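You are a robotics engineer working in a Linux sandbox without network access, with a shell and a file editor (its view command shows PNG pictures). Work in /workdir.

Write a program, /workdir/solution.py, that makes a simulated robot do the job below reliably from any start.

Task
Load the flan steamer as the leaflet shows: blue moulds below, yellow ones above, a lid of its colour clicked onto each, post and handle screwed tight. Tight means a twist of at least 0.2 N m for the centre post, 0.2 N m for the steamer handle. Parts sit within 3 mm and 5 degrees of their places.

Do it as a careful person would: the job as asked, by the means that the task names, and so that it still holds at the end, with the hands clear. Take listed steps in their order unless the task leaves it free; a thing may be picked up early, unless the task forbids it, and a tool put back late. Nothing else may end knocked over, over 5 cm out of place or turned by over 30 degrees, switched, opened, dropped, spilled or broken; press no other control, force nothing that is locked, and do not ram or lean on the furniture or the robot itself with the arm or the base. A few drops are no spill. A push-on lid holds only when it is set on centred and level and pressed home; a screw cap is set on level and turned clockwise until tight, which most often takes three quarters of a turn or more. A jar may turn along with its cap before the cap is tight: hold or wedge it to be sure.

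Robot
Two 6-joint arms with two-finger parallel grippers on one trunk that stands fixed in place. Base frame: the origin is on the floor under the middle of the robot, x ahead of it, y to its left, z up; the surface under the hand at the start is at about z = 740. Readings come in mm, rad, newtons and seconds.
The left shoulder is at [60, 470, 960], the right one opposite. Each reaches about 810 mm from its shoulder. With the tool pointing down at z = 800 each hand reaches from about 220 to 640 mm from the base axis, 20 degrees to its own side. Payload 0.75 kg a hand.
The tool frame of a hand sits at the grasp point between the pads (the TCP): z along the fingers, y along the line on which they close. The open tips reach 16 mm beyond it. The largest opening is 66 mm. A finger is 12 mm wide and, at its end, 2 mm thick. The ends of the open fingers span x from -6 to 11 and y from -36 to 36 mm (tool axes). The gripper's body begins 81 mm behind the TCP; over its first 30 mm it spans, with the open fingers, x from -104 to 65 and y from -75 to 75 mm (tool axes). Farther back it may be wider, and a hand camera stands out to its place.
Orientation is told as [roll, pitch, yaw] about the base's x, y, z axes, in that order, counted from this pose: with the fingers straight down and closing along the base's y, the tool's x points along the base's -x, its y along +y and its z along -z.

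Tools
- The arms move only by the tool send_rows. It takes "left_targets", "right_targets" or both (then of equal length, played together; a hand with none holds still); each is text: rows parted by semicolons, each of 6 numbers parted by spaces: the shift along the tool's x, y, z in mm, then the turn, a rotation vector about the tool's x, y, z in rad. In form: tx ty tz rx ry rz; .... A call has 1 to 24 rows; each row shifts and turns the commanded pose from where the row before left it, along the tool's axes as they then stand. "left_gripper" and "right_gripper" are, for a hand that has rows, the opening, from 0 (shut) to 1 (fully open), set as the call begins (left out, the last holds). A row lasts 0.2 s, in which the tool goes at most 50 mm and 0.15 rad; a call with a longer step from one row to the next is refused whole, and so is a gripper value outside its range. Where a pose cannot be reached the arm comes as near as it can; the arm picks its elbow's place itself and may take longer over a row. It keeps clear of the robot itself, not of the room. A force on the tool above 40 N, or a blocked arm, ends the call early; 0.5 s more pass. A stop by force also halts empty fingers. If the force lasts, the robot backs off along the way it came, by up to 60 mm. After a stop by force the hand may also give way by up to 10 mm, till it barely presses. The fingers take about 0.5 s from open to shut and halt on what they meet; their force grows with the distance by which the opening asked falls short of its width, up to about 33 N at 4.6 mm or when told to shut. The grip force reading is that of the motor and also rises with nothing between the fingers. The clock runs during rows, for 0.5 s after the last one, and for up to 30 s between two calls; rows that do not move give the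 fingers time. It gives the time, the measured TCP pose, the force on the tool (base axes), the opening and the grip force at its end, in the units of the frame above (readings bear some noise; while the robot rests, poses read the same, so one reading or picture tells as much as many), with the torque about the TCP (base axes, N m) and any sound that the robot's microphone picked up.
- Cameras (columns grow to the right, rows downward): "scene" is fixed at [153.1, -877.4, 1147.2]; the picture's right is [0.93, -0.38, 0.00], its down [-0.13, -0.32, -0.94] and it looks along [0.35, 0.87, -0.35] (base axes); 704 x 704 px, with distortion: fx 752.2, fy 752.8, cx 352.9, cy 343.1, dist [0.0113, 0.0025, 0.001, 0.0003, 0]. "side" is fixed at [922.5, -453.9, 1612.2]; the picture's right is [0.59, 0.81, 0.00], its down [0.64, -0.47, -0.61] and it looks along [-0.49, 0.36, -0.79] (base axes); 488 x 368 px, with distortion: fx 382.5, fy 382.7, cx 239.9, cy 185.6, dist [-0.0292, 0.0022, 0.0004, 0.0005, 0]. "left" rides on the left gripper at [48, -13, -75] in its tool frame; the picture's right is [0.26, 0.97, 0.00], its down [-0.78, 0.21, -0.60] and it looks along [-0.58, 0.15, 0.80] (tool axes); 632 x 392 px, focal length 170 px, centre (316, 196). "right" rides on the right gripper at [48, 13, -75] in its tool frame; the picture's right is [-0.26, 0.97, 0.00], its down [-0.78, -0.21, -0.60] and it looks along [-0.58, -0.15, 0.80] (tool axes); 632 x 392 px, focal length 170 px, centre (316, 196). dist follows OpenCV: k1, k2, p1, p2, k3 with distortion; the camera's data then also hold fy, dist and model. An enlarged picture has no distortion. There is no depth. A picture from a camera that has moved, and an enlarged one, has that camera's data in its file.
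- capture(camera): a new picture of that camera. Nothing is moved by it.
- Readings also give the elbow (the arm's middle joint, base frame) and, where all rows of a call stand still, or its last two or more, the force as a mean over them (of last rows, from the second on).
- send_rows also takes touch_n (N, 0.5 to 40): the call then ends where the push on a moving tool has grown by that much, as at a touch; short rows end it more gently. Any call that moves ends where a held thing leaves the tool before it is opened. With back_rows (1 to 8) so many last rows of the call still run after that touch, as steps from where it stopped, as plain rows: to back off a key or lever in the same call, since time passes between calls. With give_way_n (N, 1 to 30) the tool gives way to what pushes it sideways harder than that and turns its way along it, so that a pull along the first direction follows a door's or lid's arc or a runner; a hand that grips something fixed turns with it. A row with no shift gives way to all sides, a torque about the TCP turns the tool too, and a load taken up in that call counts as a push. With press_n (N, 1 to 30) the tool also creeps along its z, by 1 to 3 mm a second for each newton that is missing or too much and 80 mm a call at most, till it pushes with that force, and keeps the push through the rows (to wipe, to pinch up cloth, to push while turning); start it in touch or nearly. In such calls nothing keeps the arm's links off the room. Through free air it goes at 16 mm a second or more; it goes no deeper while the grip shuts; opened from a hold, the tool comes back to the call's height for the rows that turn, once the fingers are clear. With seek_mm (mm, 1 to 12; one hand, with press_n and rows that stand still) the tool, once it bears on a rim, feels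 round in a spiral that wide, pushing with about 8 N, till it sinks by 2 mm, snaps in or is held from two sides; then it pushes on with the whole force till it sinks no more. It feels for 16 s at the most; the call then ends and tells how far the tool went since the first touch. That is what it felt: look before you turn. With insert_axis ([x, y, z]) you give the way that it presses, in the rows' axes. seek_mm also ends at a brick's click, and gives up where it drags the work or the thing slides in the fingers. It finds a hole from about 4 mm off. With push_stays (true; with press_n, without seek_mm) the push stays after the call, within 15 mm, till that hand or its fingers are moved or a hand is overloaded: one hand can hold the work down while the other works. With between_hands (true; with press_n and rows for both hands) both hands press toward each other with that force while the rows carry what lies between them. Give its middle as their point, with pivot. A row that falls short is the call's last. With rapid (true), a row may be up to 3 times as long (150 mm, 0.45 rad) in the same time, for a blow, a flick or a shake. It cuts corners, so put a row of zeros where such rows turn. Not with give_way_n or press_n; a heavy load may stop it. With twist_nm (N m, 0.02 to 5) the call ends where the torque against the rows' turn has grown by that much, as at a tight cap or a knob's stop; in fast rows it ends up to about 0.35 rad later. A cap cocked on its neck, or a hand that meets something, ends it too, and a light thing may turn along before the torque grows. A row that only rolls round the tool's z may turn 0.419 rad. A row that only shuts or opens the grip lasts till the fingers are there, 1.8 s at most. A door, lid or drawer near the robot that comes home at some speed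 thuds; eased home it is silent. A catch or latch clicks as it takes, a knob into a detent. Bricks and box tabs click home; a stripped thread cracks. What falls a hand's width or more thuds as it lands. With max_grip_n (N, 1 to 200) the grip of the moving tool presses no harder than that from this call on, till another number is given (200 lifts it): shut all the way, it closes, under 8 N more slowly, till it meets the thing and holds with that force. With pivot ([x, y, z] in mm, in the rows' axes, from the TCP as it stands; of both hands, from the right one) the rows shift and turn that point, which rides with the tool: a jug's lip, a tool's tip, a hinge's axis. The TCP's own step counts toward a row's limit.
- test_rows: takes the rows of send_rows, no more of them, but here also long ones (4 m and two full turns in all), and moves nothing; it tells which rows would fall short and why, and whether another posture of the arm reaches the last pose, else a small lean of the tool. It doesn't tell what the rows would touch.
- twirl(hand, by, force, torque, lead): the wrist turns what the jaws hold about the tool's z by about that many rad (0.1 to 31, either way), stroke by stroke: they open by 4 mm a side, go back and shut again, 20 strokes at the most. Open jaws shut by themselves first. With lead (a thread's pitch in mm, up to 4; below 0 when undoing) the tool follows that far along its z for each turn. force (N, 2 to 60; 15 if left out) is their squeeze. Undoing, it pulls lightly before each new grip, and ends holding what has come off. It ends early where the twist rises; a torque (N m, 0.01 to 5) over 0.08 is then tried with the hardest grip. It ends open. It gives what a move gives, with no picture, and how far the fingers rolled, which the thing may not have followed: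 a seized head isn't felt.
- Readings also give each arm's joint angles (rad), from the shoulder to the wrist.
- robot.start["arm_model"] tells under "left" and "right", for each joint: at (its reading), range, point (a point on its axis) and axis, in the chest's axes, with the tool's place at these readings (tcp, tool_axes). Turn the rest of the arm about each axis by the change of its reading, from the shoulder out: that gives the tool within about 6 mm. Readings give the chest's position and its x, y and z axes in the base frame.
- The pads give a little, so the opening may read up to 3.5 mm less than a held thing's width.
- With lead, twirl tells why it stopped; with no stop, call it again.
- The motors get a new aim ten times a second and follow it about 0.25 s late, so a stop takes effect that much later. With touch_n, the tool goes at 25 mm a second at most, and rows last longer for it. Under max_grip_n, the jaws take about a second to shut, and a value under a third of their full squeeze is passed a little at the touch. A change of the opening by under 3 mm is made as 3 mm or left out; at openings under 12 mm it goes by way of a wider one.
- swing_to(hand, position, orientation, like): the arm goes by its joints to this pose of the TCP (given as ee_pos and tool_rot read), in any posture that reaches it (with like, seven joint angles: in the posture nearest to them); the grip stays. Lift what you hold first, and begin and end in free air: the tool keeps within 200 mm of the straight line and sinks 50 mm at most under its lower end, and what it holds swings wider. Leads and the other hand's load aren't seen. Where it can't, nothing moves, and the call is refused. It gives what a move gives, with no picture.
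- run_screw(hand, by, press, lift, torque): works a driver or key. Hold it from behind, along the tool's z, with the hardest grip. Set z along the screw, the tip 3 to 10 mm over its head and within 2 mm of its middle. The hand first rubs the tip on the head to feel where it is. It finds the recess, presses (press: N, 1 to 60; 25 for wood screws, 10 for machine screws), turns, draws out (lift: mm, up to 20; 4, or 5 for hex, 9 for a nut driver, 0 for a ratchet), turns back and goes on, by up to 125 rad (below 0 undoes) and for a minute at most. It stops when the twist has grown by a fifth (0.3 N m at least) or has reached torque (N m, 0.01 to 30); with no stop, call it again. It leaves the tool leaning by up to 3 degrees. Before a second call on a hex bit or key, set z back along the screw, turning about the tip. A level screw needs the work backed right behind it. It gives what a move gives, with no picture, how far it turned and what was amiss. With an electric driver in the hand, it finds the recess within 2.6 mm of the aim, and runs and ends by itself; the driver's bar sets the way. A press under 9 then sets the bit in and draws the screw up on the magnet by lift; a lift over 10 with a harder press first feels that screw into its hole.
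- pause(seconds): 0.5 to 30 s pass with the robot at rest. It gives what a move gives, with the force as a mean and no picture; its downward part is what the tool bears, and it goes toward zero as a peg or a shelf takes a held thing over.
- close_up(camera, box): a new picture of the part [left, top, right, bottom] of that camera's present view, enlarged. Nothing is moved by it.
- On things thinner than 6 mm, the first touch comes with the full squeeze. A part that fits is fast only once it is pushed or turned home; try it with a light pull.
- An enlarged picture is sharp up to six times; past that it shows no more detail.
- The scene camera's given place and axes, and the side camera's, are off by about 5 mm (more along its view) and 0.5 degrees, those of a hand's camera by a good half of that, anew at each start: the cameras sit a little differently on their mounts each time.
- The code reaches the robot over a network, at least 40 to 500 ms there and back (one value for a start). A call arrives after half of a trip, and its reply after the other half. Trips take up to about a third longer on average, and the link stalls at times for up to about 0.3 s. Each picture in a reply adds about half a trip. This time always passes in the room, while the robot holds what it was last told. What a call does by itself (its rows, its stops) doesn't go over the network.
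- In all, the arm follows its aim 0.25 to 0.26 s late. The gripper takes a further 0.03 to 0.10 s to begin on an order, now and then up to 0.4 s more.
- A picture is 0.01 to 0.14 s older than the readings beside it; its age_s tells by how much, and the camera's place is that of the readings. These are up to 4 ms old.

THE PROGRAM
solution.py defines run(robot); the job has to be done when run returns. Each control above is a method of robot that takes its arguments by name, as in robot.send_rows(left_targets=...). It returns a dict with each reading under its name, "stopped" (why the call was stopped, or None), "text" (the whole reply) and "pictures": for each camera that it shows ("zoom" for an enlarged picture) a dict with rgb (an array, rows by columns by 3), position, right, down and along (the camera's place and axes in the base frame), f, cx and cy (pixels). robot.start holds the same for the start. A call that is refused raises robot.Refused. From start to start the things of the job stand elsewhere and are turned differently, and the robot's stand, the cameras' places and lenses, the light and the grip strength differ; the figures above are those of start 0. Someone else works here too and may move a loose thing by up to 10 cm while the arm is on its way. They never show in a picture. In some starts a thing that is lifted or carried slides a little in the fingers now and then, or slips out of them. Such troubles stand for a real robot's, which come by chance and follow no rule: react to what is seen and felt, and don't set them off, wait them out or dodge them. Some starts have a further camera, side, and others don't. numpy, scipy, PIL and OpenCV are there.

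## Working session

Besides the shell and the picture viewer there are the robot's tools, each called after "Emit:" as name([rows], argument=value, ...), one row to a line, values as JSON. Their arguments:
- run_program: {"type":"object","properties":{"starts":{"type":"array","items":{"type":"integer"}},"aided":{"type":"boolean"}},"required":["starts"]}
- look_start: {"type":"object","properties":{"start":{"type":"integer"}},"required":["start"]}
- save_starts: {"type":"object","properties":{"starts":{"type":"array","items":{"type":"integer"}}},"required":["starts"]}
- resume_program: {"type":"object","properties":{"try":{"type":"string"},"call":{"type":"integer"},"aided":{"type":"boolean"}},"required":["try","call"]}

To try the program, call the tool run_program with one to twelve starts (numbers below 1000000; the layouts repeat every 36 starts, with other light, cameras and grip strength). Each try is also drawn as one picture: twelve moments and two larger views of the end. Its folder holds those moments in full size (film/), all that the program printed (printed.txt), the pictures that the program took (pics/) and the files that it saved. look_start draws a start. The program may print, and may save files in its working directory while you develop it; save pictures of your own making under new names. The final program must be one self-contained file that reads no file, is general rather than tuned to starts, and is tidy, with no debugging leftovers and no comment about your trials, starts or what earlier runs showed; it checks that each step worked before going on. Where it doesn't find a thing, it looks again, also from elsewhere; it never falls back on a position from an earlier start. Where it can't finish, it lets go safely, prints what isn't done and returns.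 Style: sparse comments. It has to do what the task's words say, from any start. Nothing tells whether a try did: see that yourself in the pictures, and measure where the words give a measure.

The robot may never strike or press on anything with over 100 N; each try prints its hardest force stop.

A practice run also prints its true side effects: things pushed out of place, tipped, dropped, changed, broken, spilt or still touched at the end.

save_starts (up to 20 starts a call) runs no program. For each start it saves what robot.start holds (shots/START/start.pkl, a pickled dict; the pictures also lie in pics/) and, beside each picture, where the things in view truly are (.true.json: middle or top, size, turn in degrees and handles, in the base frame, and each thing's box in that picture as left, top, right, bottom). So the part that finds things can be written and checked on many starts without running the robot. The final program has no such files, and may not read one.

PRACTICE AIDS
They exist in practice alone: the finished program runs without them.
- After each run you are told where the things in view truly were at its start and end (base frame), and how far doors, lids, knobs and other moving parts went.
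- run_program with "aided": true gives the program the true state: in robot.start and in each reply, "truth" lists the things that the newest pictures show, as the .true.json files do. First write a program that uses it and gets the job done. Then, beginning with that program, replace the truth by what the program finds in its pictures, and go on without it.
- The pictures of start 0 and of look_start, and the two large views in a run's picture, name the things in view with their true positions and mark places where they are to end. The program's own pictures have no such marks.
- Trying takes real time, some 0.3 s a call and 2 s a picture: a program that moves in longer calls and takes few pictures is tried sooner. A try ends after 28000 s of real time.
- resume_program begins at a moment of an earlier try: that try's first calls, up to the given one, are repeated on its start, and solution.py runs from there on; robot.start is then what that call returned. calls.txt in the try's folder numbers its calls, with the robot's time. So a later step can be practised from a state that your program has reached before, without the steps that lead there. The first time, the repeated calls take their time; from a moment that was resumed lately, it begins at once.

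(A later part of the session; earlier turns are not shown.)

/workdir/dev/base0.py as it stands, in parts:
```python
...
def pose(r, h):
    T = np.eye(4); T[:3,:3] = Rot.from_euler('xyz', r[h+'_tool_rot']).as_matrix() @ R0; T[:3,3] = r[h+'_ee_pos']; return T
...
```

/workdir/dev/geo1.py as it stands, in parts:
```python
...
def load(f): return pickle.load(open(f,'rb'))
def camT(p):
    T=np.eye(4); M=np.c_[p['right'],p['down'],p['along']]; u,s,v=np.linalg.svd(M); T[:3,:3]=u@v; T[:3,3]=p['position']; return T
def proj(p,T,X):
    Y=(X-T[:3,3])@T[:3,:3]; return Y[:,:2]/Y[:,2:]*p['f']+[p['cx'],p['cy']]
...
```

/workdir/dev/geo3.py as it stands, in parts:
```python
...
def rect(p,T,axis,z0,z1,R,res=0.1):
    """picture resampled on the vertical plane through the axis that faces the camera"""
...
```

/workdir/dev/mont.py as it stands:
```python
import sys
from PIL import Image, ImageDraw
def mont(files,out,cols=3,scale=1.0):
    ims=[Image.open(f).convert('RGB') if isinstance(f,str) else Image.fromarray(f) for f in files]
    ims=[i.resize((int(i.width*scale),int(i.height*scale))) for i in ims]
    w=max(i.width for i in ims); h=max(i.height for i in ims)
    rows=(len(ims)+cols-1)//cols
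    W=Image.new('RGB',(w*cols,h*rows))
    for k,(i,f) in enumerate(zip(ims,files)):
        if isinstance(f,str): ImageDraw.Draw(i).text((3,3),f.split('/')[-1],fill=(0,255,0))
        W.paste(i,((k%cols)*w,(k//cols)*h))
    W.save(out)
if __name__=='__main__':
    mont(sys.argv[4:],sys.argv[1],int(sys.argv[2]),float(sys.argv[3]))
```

View /tmp/a.png

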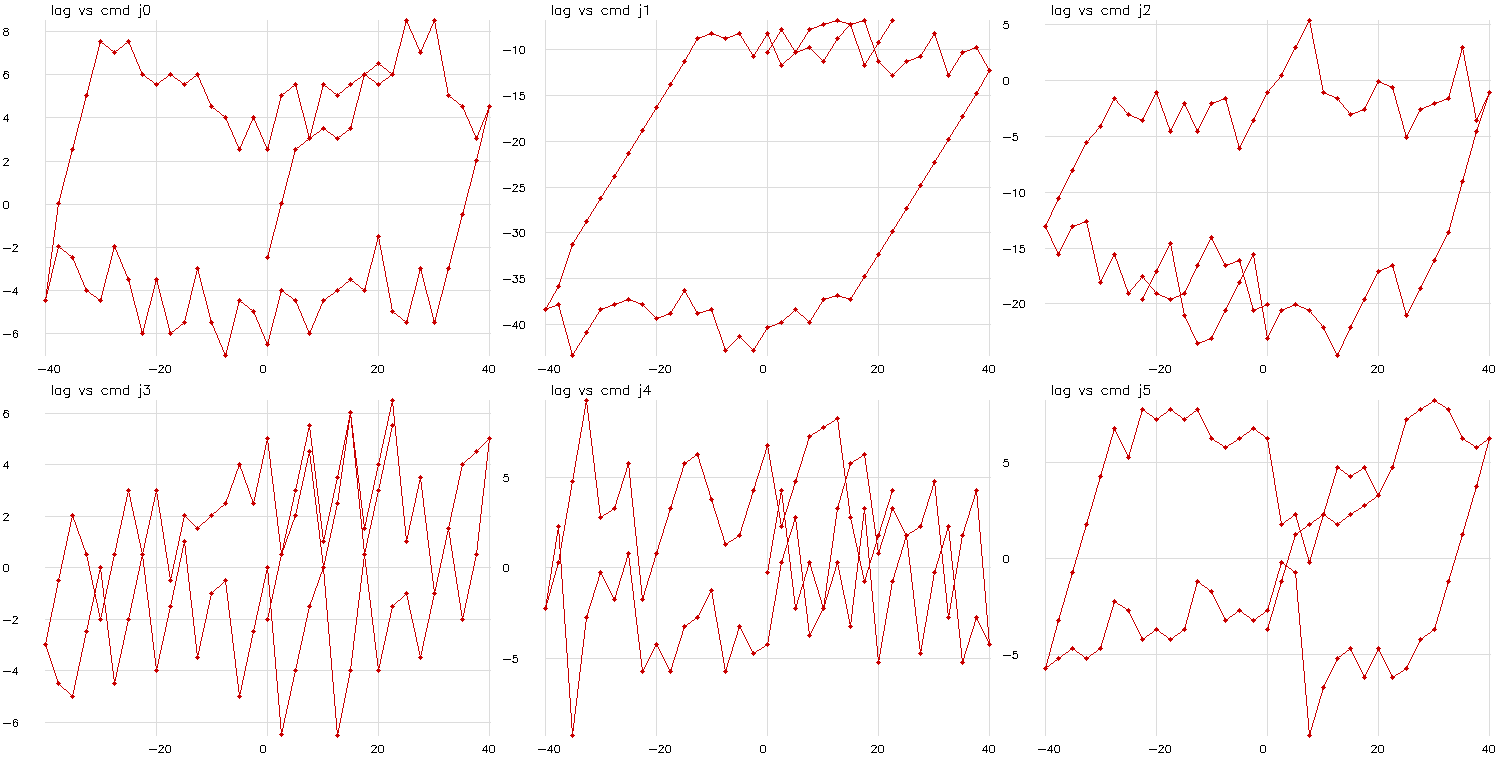

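View /tmp/b.png

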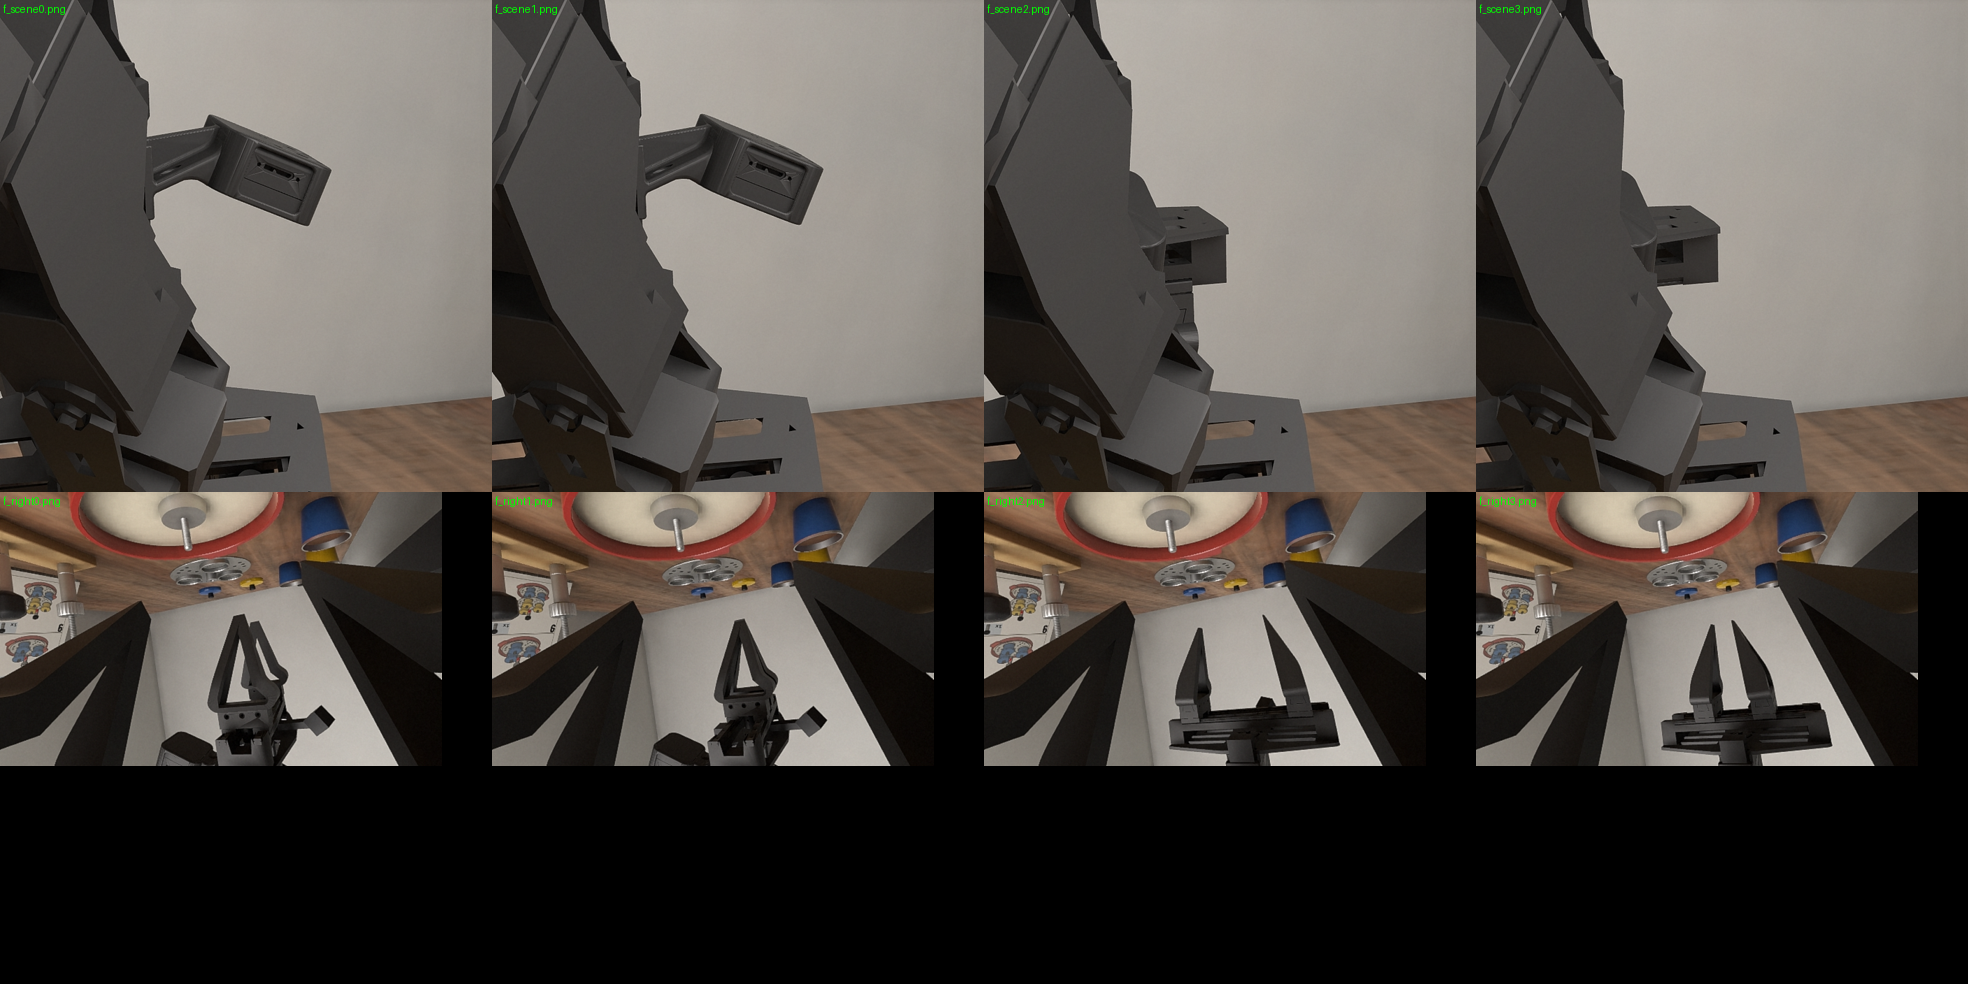

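```bash
cd /workdir/dev; cat > e5.py <<'EOF'
from PIL import Image
def run(robot):
    def snap(name,c,b=None):
        r=robot.close_up(camera=c,box=b) if b else robot.capture(camera=c)
        pic=r['pictures']['zoom' if b else c]; pic['r']=last[0]; Image.fromarray(pic['rgb']).save(name+'.png'); pickle.dump(pic,open(name+'.pkl','wb'))
    last=[None]
    def grip(g,h='left'):
        r=robot.send_rows(**{h+'_targets':';'.join(['0 0 0 0 0 0']*5),h+'_gripper':g}); last[0]={k:v for k,v in r.items() if k not in('pictures','truth')}
    robot.swing_to(hand='left',position=[560,560,1050],orientation=[0,-1.0,0.9])
    for i,g in enumerate((1,0.7,0.4,0.15)):
        grip(g); snap('own%d'%i,'left'); snap('ownz%d'%i,'left',[220,110,412,229])
    robot.swing_to(hand='right',position=[370,-40,900],orientation=[-0.0,-0.95,np.pi/2*0.9])
    for i,(yaw,g) in enumerate(((0,1.0),(-np.pi/2,1.0),(-np.pi/2,0.3))):
        robot.swing_to(hand='left',position=[370,70,900],orientation=[0,0,yaw]); grip(g)
        snap('side%d'%i,'right',[221,160,411,278])
    robot.swing_to(hand='left',position=[350,300,1000],orientation=[0,0,-0.5])
    robot.swing_to(hand='right',position=[460,-300,860],orientation=[0,-0.0,0.4]); grip(1,'right'); snap('r_full','right')
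    robot.swing_to(hand='left',position=[590,60,880],orientation=[0,-0.7,-0.65]); grip(1); snap('h_full','left'); snap('h_z','left',[220,90,412,209])
    robot.swing_to(hand='left',position=[600,60,960],orientation=[0,-0.65,-0.65]); grip(1); snap('h2_full','left'); snap('h2_z','left',[220,10,412,129])
EOF
cat base0.py kin.py e5.py > ../solution.py
```

```text
(no output)
```

Emit:
run_program(starts=[0], aided=true)

```text
start 0: the program ran to its end; ended at 38 s after 35 calls; force stops 0; side effects: none; picture: runs/007_start0/film.png
truly, at the start (base frame, mm): steamer pan middle [440.0, 80.0, 764.0], turned -90.0 degrees; flan rack middle [510.0, 324.0, 750.0], turned -89.0 degrees; flan mould middle [306.0, 184.0, 762.0], turned -89.0 degrees; flan mould middle [312.0, -145.0, 762.0], turned -89.0 degrees; flan mould middle [359.0, 421.0, 762.0], turned -58.0 degrees; flan rack middle [512.0, -170.0, 750.0], turned -5.0 degrees; flan mould middle [301.0, -53.0, 762.0], turned -88.0 degrees; flan mould middle [301.0, 326.0, 762.0], turned -92.0 degrees; flan mould middle [300.0, -240.0, 762.0], turned -73.0 degrees; flan lid middle [316.0, -363.0, 752.0], turned 139.0 degrees; flan lid middle [578.0, 483.0, 752.0], turned -174.0 degrees; flan lid middle [587.0, -368.0, 752.0], turned -104.0 degrees; centre post middle [626.0, 94.0, 803.0], turned -98.0 degrees; flan lid middle [342.0, 598.0, 752.0], turned -42.0 degrees; flan lid middle [460.0, -343.0, 752.0], turned -107.0 degrees; flan lid middle [462.0, 497.0, 752.0], turned -25.0 degrees
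truly, at the end (base frame, mm): steamer pan middle [440.0, 80.0, 764.0], turned -90.0 degrees; flan rack middle [510.0, 324.0, 750.0], turned -89.0 degrees; flan mould middle [306.0, 184.0, 762.0], turned -89.0 degrees; flan mould middle [312.0, -145.0, 762.0], turned -89.0 degrees; flan mould middle [359.0, 421.0, 762.0], turned -58.0 degrees; flan rack middle [512.0, -170.0, 750.0], turned -5.0 degrees; flan mould middle [301.0, -53.0, 762.0], turned -88.0 degrees; flan mould middle [301.0, 326.0, 762.0], turned -92.0 degrees; flan mould middle [300.0, -240.0, 762.0], turned -73.0 degrees; flan lid middle [316.0, -363.0, 752.0], turned 139.0 degrees; flan lid middle [578.0, 483.0, 752.0], turned -174.0 degrees; flan lid middle [587.0, -368.0, 752.0], turned -104.0 degrees; centre post middle [626.0, 94.0, 803.0], turned -98.0 degrees; flan lid middle [342.0, 598.0, 752.0], turned -42.0 degrees; flan lid middle [460.0, -343.0, 752.0], turned -107.0 degrees; flan lid middle [462.0, 497.0, 752.0], turned -25.0 degrees
```

```bash
cd /workdir/runs/007_start0; python3 ../../dev/mont.py /tmp/b.png 3 1 own0.png own2.png ownz0.png side0.png side1.png side2.png h_full.png h_z.png h2_z.png
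```

```text
(no output)
```

View /tmp/b.png

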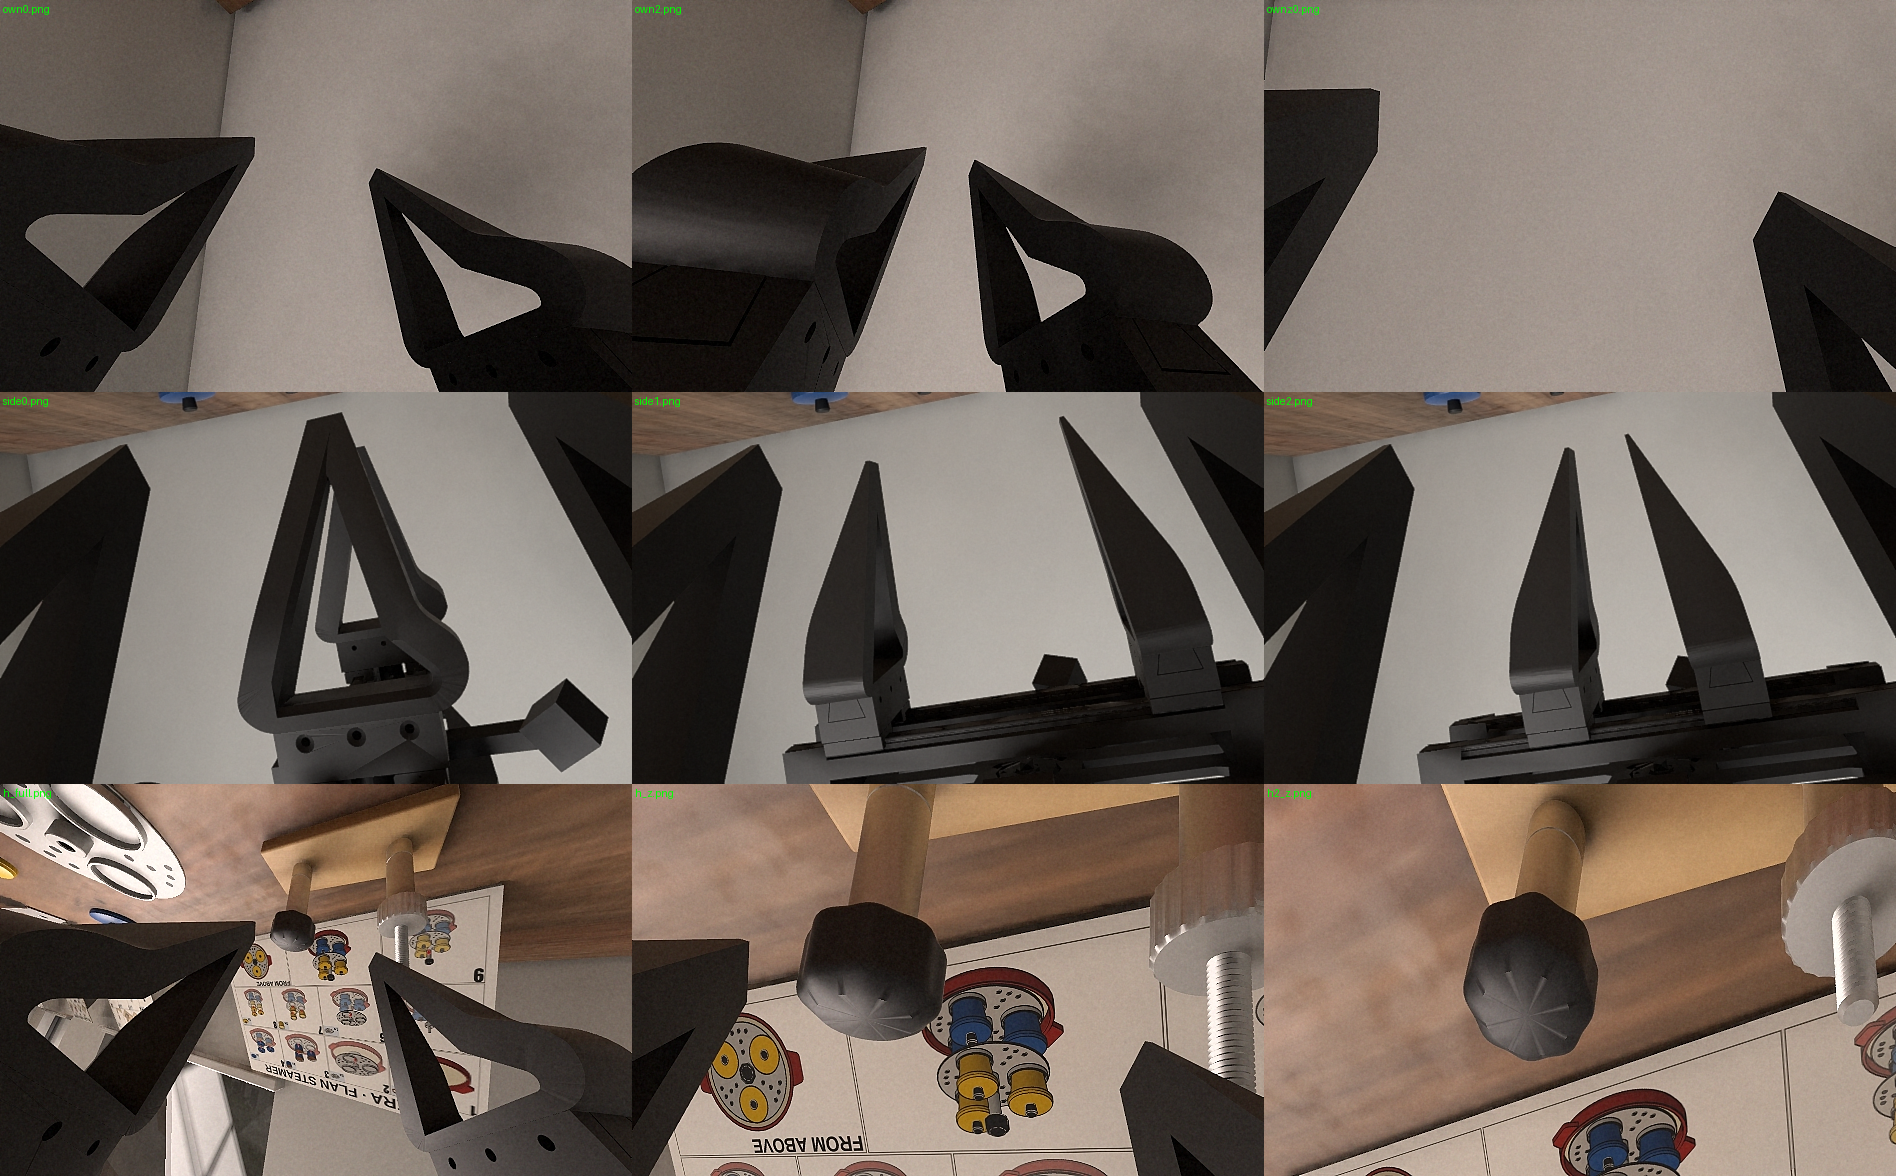

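```bash
cd /workdir/dev; cat > geo4.py <<'EOF'
from geo3 import *
from mont import mont
off=np.array([-1.7,4.6]); L=lambda n: load(f'../runs/002_start0/{n}.pkl')
ims=[]
def one(n,axis,z0,z1,R,res):
    p=L(n); T=camT(p); T[2,3]+=0.4; ims.append(rect(p,T,np.array(axis)+off,z0,z1,R,res))
one('z_mould',[300,-240],725,802,35,0.11)
one('z_lid',[316,-363],718,780,35,0.11)
one('z_rack',np.array([512,-170])+54*np.array([np.cos(np.radians(205)),np.sin(np.radians(205))]),725,780,35,0.11)
mont(ims,'/tmp/a.png',3)
# finger corners
import glob
def corners(p):
    g=cv2.cvtColor(p['rgb'],cv2.COLOR_RGB2GRAY); m=(cv2.GaussianBlur(g,(0,0),1)<0.5*(np.percentile(g,80)+30)).astype(np.uint8)
    cs,_=cv2.findContours(m,cv2.RETR_EXTERNAL,cv2.CHAIN_APPROX_NONE)
    return [cv2.approxPolyDP(c,1.5,True)[:,0].tolist() for c in cs if cv2.contourArea(c)>500]
for i in range(4):
    p=load(f'../runs/007_start0/ownz{i}.pkl'); print(p['r']['left_width'],p['f'],p['cx'],p['cy'],corners(p))
from base0 import pose
print(np.linalg.inv(pose(p['r'],'left'))@camT(p))
EOF
python3 geo4.py
```

```text
65.9 560.1 316.0 283.2 [[[514, 192], [489, 238], [522, 391], [627, 391], [599, 341], [603, 342], [631, 368], [631, 246], [522, 193]], [[115, 91], [106, 88], [0, 90], [0, 349], [113, 151]]]
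46.0 560.1 316.0 283.2 [[[459, 178], [438, 223], [437, 232], [463, 391], [570, 391], [548, 350], [549, 348], [588, 391], [631, 391], [631, 265], [466, 179]], [[180, 107], [167, 105], [0, 116], [0, 391], [71, 391], [175, 167], [181, 116]], [[13, 0], [2, 0], [0, 2], [5, 6], [0, 9], [3, 14], [0, 16], [2, 18], [2, 23], [0, 24], [0, 92]]]
26.0 560.1 316.0 283.2 [[[402, 164], [383, 214], [400, 391], [508, 391], [506, 382], [513, 391], [631, 391], [630, 288], [419, 170]], [[244, 123], [237, 121], [0, 153], [0, 391], [158, 391], [236, 178], [244, 135]]]
10.1 560.1 316.0 283.2 [[[355, 153], [339, 202], [346, 391], [631, 391], [630, 313], [362, 153]], [[295, 136], [284, 134], [0, 195], [0, 391], [224, 391], [282, 193]], [[14, 0], [5, 0], [4, 3], [7, 7], [4, 11], [7, 13], [6, 20], [3, 21], [5, 26], [0, 45], [0, 106]]]
[[ 2.54734805e-01 -7.77083071e-01 -5.75545028e-01  4.77444911e+01]
 [ 9.67009677e-01  2.03736674e-01  1.52917143e-01 -1.25020640e+01]
 [-1.56969316e-03 -5.95510930e-01  8.03345671e-01 -7.48962747e+01]
 [ 0.00000000e+00  0.00000000e+00  0.00000000e+00  1.00000000e+00]]
```

View /tmp/a.png

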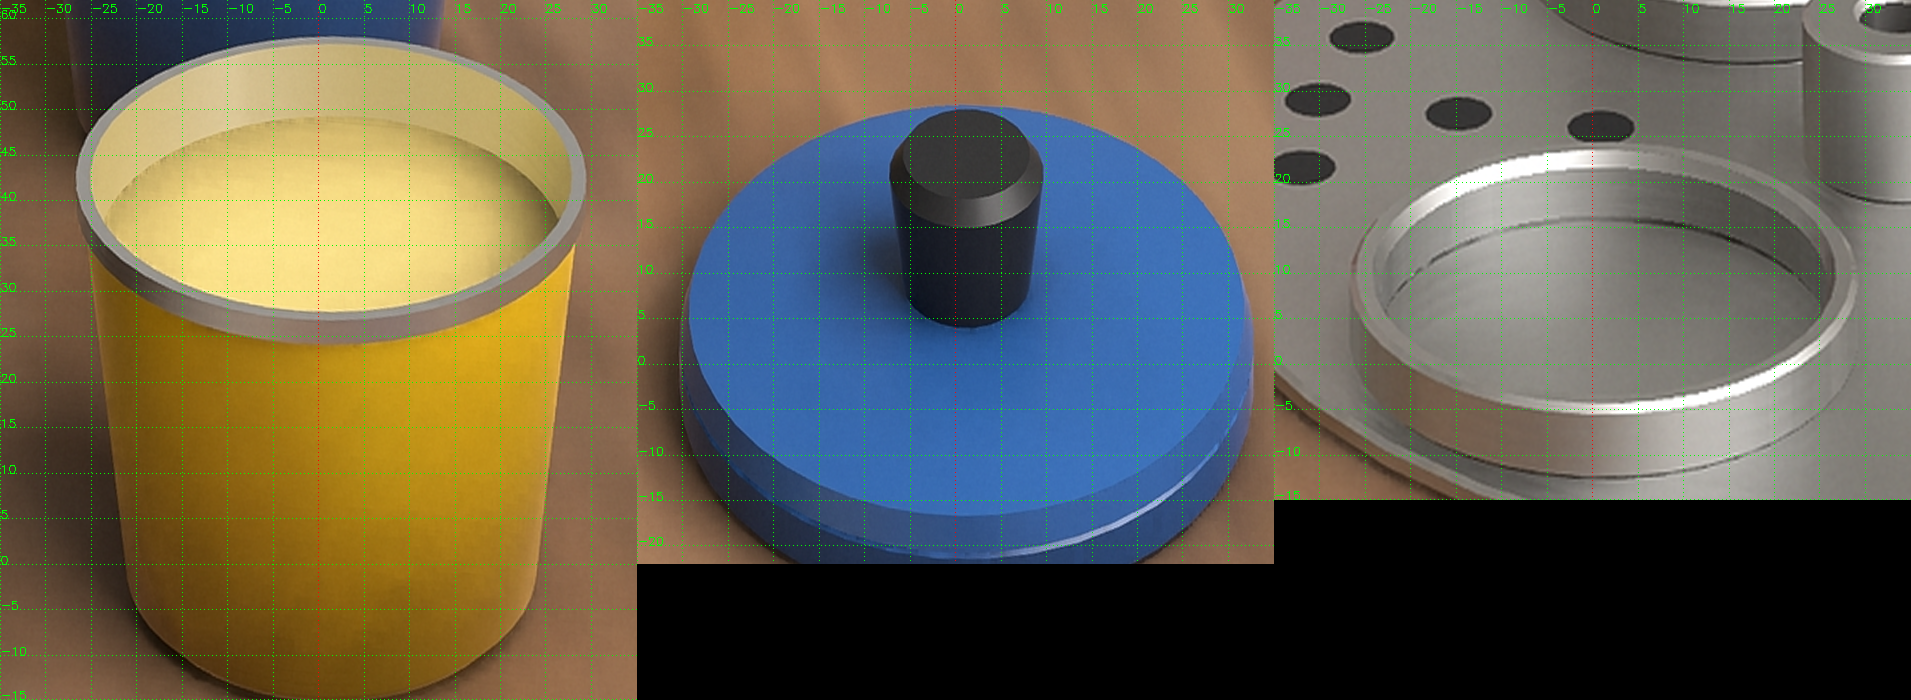

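```bash
cd /workdir/dev; cat > geo5.py <<'EOF'
from geo1 import *
from base0 import pose
np.set_printoptions(linewidth=200,suppress=True,precision=2)
Ms=[]
for i in range(20):
    S=load(f'../shots/{i}/start.pkl'); Ms.append([np.linalg.inv(pose(S,h))@camT(S['pictures'][h]) for h in('left','right')])
M=np.mean(Ms,0); print(M.round(4).tolist()); print(np.std(Ms,0)[0].round(4).tolist())
def sub(p,w):
    """sub-pixel silhouette points"""
    g=cv2.GaussianBlur(cv2.cvtColor(p['rgb'],cv2.COLOR_RGB2GRAY).astype(np.float32),(0,0),0.8)
    g=cv2.resize(g,None,fx=3,fy=3,interpolation=cv2.INTER_CUBIC); m=(g<0.5*(np.percentile(g,80)+25)).astype(np.uint8)
    cs,_=cv2.findContours(m,cv2.RETR_EXTERNAL,cv2.CHAIN_APPROX_NONE)
    P=np.concatenate([c[:,0] for c in cs if cv2.contourArea(c)>20000])/3-1/3
    return P[(P[:,0]>3)&(P[:,0]<628)&(P[:,1]<330)&(P[:,1]>60)][::6]
V=[load(f'../runs/007_start0/ownz{i}.pkl') for i in range(4)]; W=[65.9,46,26,10.1]; PS=[sub(p,w) for p,w in zip(V,W)]
def pts(g,w,s):
    xa,xb,zt,t0,ka,kb,m=g; D=45
    return np.array([[x,s*(w/2+y),z] for x,z,t in((xa,zt,t0),(xb,zt,t0),(xa+ka*D,zt-D,t0+m*D),(xb-kb*D,zt-D,t0+m*D)) for y in (0,t)])
def res(z):
    T=M[0].copy(); T[1,3]+=z[7]; T[:3,:3]=Rot.from_rotvec(z[8:11]).as_matrix()@T[:3,:3]; out=[]
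    for p,w,P in zip(V,W,PS):
        H=[cv2.convexHull(proj(p,T,pts(z[:7],w,s)).astype(np.float32)*1) for s in(1,-1)]
        for a in P:
            d=[cv2.pointPolygonTest(h,(float(a[0]),float(a[1])),True) for h in H]; out.append(max(d))
    return np.r_[out,z[8:11]/0.005]
s=least_squares(res,[6,-4,16,2,.3,.2,.3,0,0,0,0],loss='cauchy',f_scale=1,diff_step=None,x_scale=[1,1,1,1,.03,.03,.03,1,.003,.003,.003],jac=lambda z:np.array([(res(z+e)-res(z-e))/(2*e.sum()) for e in np.diag([.03]*4+[.001]*3+[.03]+[1e-4]*3)]).T)
print(s.x.round(4).tolist(),np.median(np.abs(s.fun)))
T=M[0].copy(); T[1,3]+=s.x[7]; T[:3,:3]=Rot.from_rotvec(s.x[8:11]).as_matrix()@T[:3,:3]
from mont import mont
ims=[]
for i in (0,1,2,3):
    p=load(f'../runs/007_start0/own{i}.pkl'); im=p['rgb'].copy()
    for sg in(1,-1):
        cv2.polylines(im,[cv2.convexHull(proj(p,T,pts(s.x[:7],W[i],sg)).astype(np.int32))],True,(0,255,0))
        xa,xb,zt=s.x[:3]
        B=np.array([[x+xa-7,sg*(W[i]/2+y),z+zt-16] for x,z in((19,-27),(31,-40),(34,-50),(30,-62),(-17,-27),(-25,-62)) for y in(0,21)])
        cv2.polylines(im,[cv2.convexHull(proj(p,T,B).astype(np.int32))],True,(255,0,0))
    ims.append(im)
mont(ims,'/tmp/a.png',2)
EOF
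python3 geo5.py
```

```text
[[[0.2564, -0.7757, -0.5767, 48.2507], [0.9666, 0.2059, 0.1527, -12.8619], [0.0003, -0.5966, 0.8025, -75.0592], [0.0, 0.0, 0.0, 1.0]], [[-0.256, -0.7759, -0.5766, 48.0072], [0.9667, -0.2055, -0.1527, 12.7261], [0.0, -0.5965, 0.8026, -74.6334], [0.0, 0.0, 0.0, 1.0]]]
[[0.0009, 0.0007, 0.0009, 0.333], [0.0002, 0.0011, 0.001, 0.2907], [0.0012, 0.0009, 0.0007, 0.1829], [0.0, 0.0, 0.0, 0.0]]
[6.7316, -3.5553, 6.2975, 1.5066, 0.2979, 0.0283, 0.4527, 2.0355, -0.0029, -0.0921, 0.0008] 0.2750945632184464
```

View /tmp/a.png

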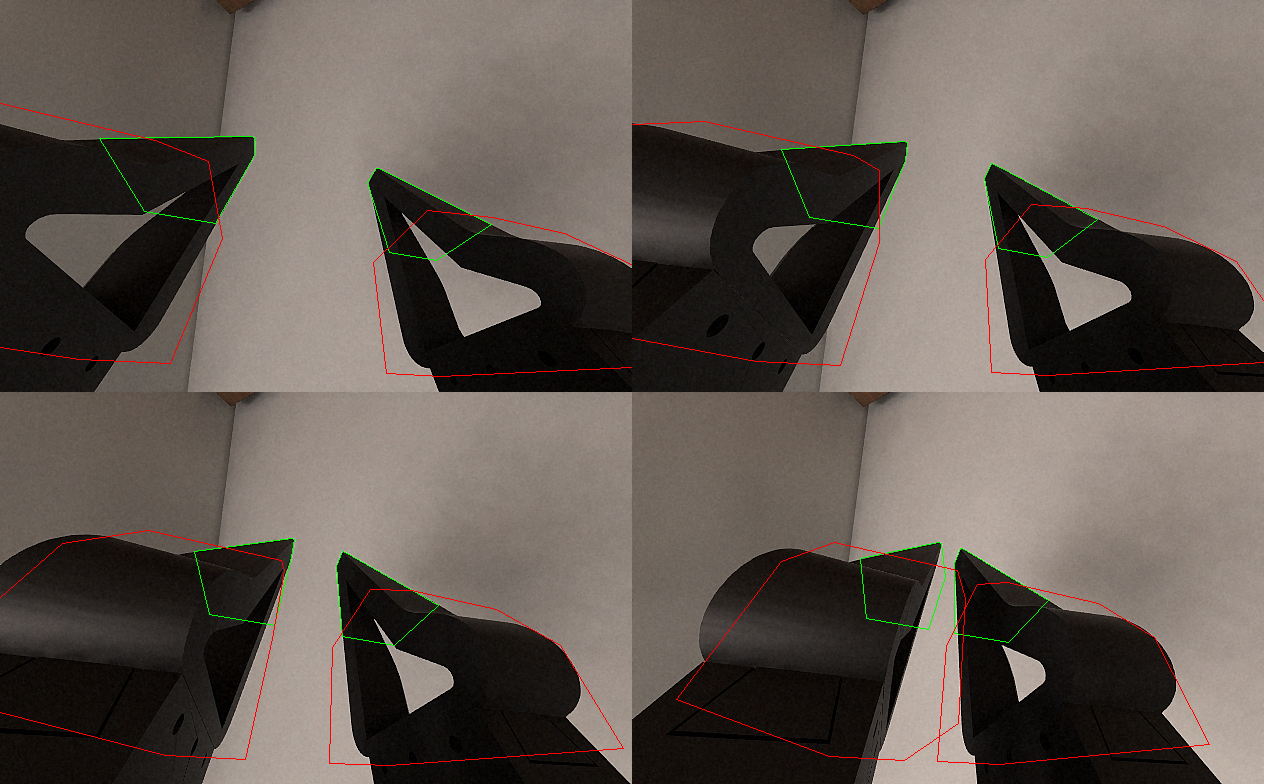

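```bash
cd /workdir/dev; python3 - <<'EOF'
import re
s=open('geo5.py').read()
s=s.replace("xa,xb,zt,t0,ka,kb,m=g; D=45","xa,xb,zt,t0,ka,kb,m,gap,sl=g; D=45")
s=s.replace("return np.array([[x,s*(w/2+y),z] for x,z,t in((xa,zt,t0),(xb,zt,t0),(xa+ka*D,zt-D,t0+m*D),(xb-kb*D,zt-D,t0+m*D)) for y in (0,t)])","return np.array([[x,s*(w/2+gap+sl*(zt-z)+y),z] for x,z,t in((xa,zt,t0),(xb,zt,t0),(xa+ka*D,zt-D,t0+m*D),(xb-kb*D,zt-D,t0+m*D)) for y in (0,t)])")
s=s.replace("Rot.from_rotvec(z[8:11])","Rot.from_rotvec([z[8],0,z[10]])").replace("pts(z[:7],w,s)","pts(np.r_[z[:7],z[9]*100,z[11]],w,s)").replace("z[8:11]/0.005","z[[8,10]]/0.005")
s=s.replace("[6,-4,16,2,.3,.2,.3,0,0,0,0]","[6,-4,12,2,.3,.2,.3,0,0,0,0,0]").replace(".003,.003,.003]",".003,.003,.003,.01]").replace("[1e-4]*3","[1e-4]*4")
s=s[:s.index("T=M[0].copy(); T[1,3]+=s.x[7]")]
open('geo5b.py','w').write(s)
EOF
python3 geo5b.py | tail -1
```

```text
[4.4765, 14.4247, 9.6913, -1.6961, 0.4155, 0.5897, 0.4302, 1.7193, -0.0059, 0.0156, -0.0001, 0.0643] 0.18055601135739419
```

```bash
cd /workdir/dev; sed -i 's/\[6,-4,12,2,.3,.2,.3,0,0,0,0,0\]/[6,-4,10,1.5,.2,.13,.4,2,0,0,0,0]/' geo5b.py; python3 geo5b.py | tail -1
python3 - <<'EOF'
import numpy as np
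M=np.array([[0.2564, -0.7757, -0.5767, 48.2507], [0.9666, 0.2059, 0.1527, -12.8619], [0.0003, -0.5966, 0.8025, -75.0592]])
from scipy.optimize import least_squares
W=np.array([65.9,46,26,10.1])
def tri(uv,s):
    def r(x):
        X=np.c_[np.full(4,x[0]),x[1]+s*W/2,np.full(4,x[2])]; Y=(X-M[:,3])@M[:,:3]
        return (Y[:,:2]/Y[:,2:]*560.1+[316,283.2]-np.array(uv)).ravel()
    o=least_squares(r,[0,0,10]); print(o.x.round(2),o.fun.round(1))
tri([(514,192),(459,178),(402,164),(355,153)],1); tri([(489,238),(437,226),(383,214),(339,202)],1)
tri([(115,91),(180,107),(244,123),(295,136)],-1); tri([(113,151),(175,167),(236,180),(282,193)],-1)
EOF
```

```text
[14.4239, 4.4771, 9.6906, 1.6999, 0.1945, 0.3687, 0.3547, 1.7188, -0.0059, -0.0014, -0.0001, 0.102] 0.179946715687383
[14.33 -2.43  9.62] [-0.1  0.3 -0.   0.4 -0.1  0.   0.2 -0.8]
[ 4.71 -2.33 10.01] [ 0.   0.3 -0.  -0.1  0.1 -0.9 -0.   0.7]
[14.24 -2.4  10.2 ] [-0.5 -0.5  0.6  0.2  0.7  0.4 -0.9 -0.1]
[ 4.38 -2.05  9.71] [-0.1  0.8  0.1 -0.5 -0.3  0.8  0.4 -1.1]
```

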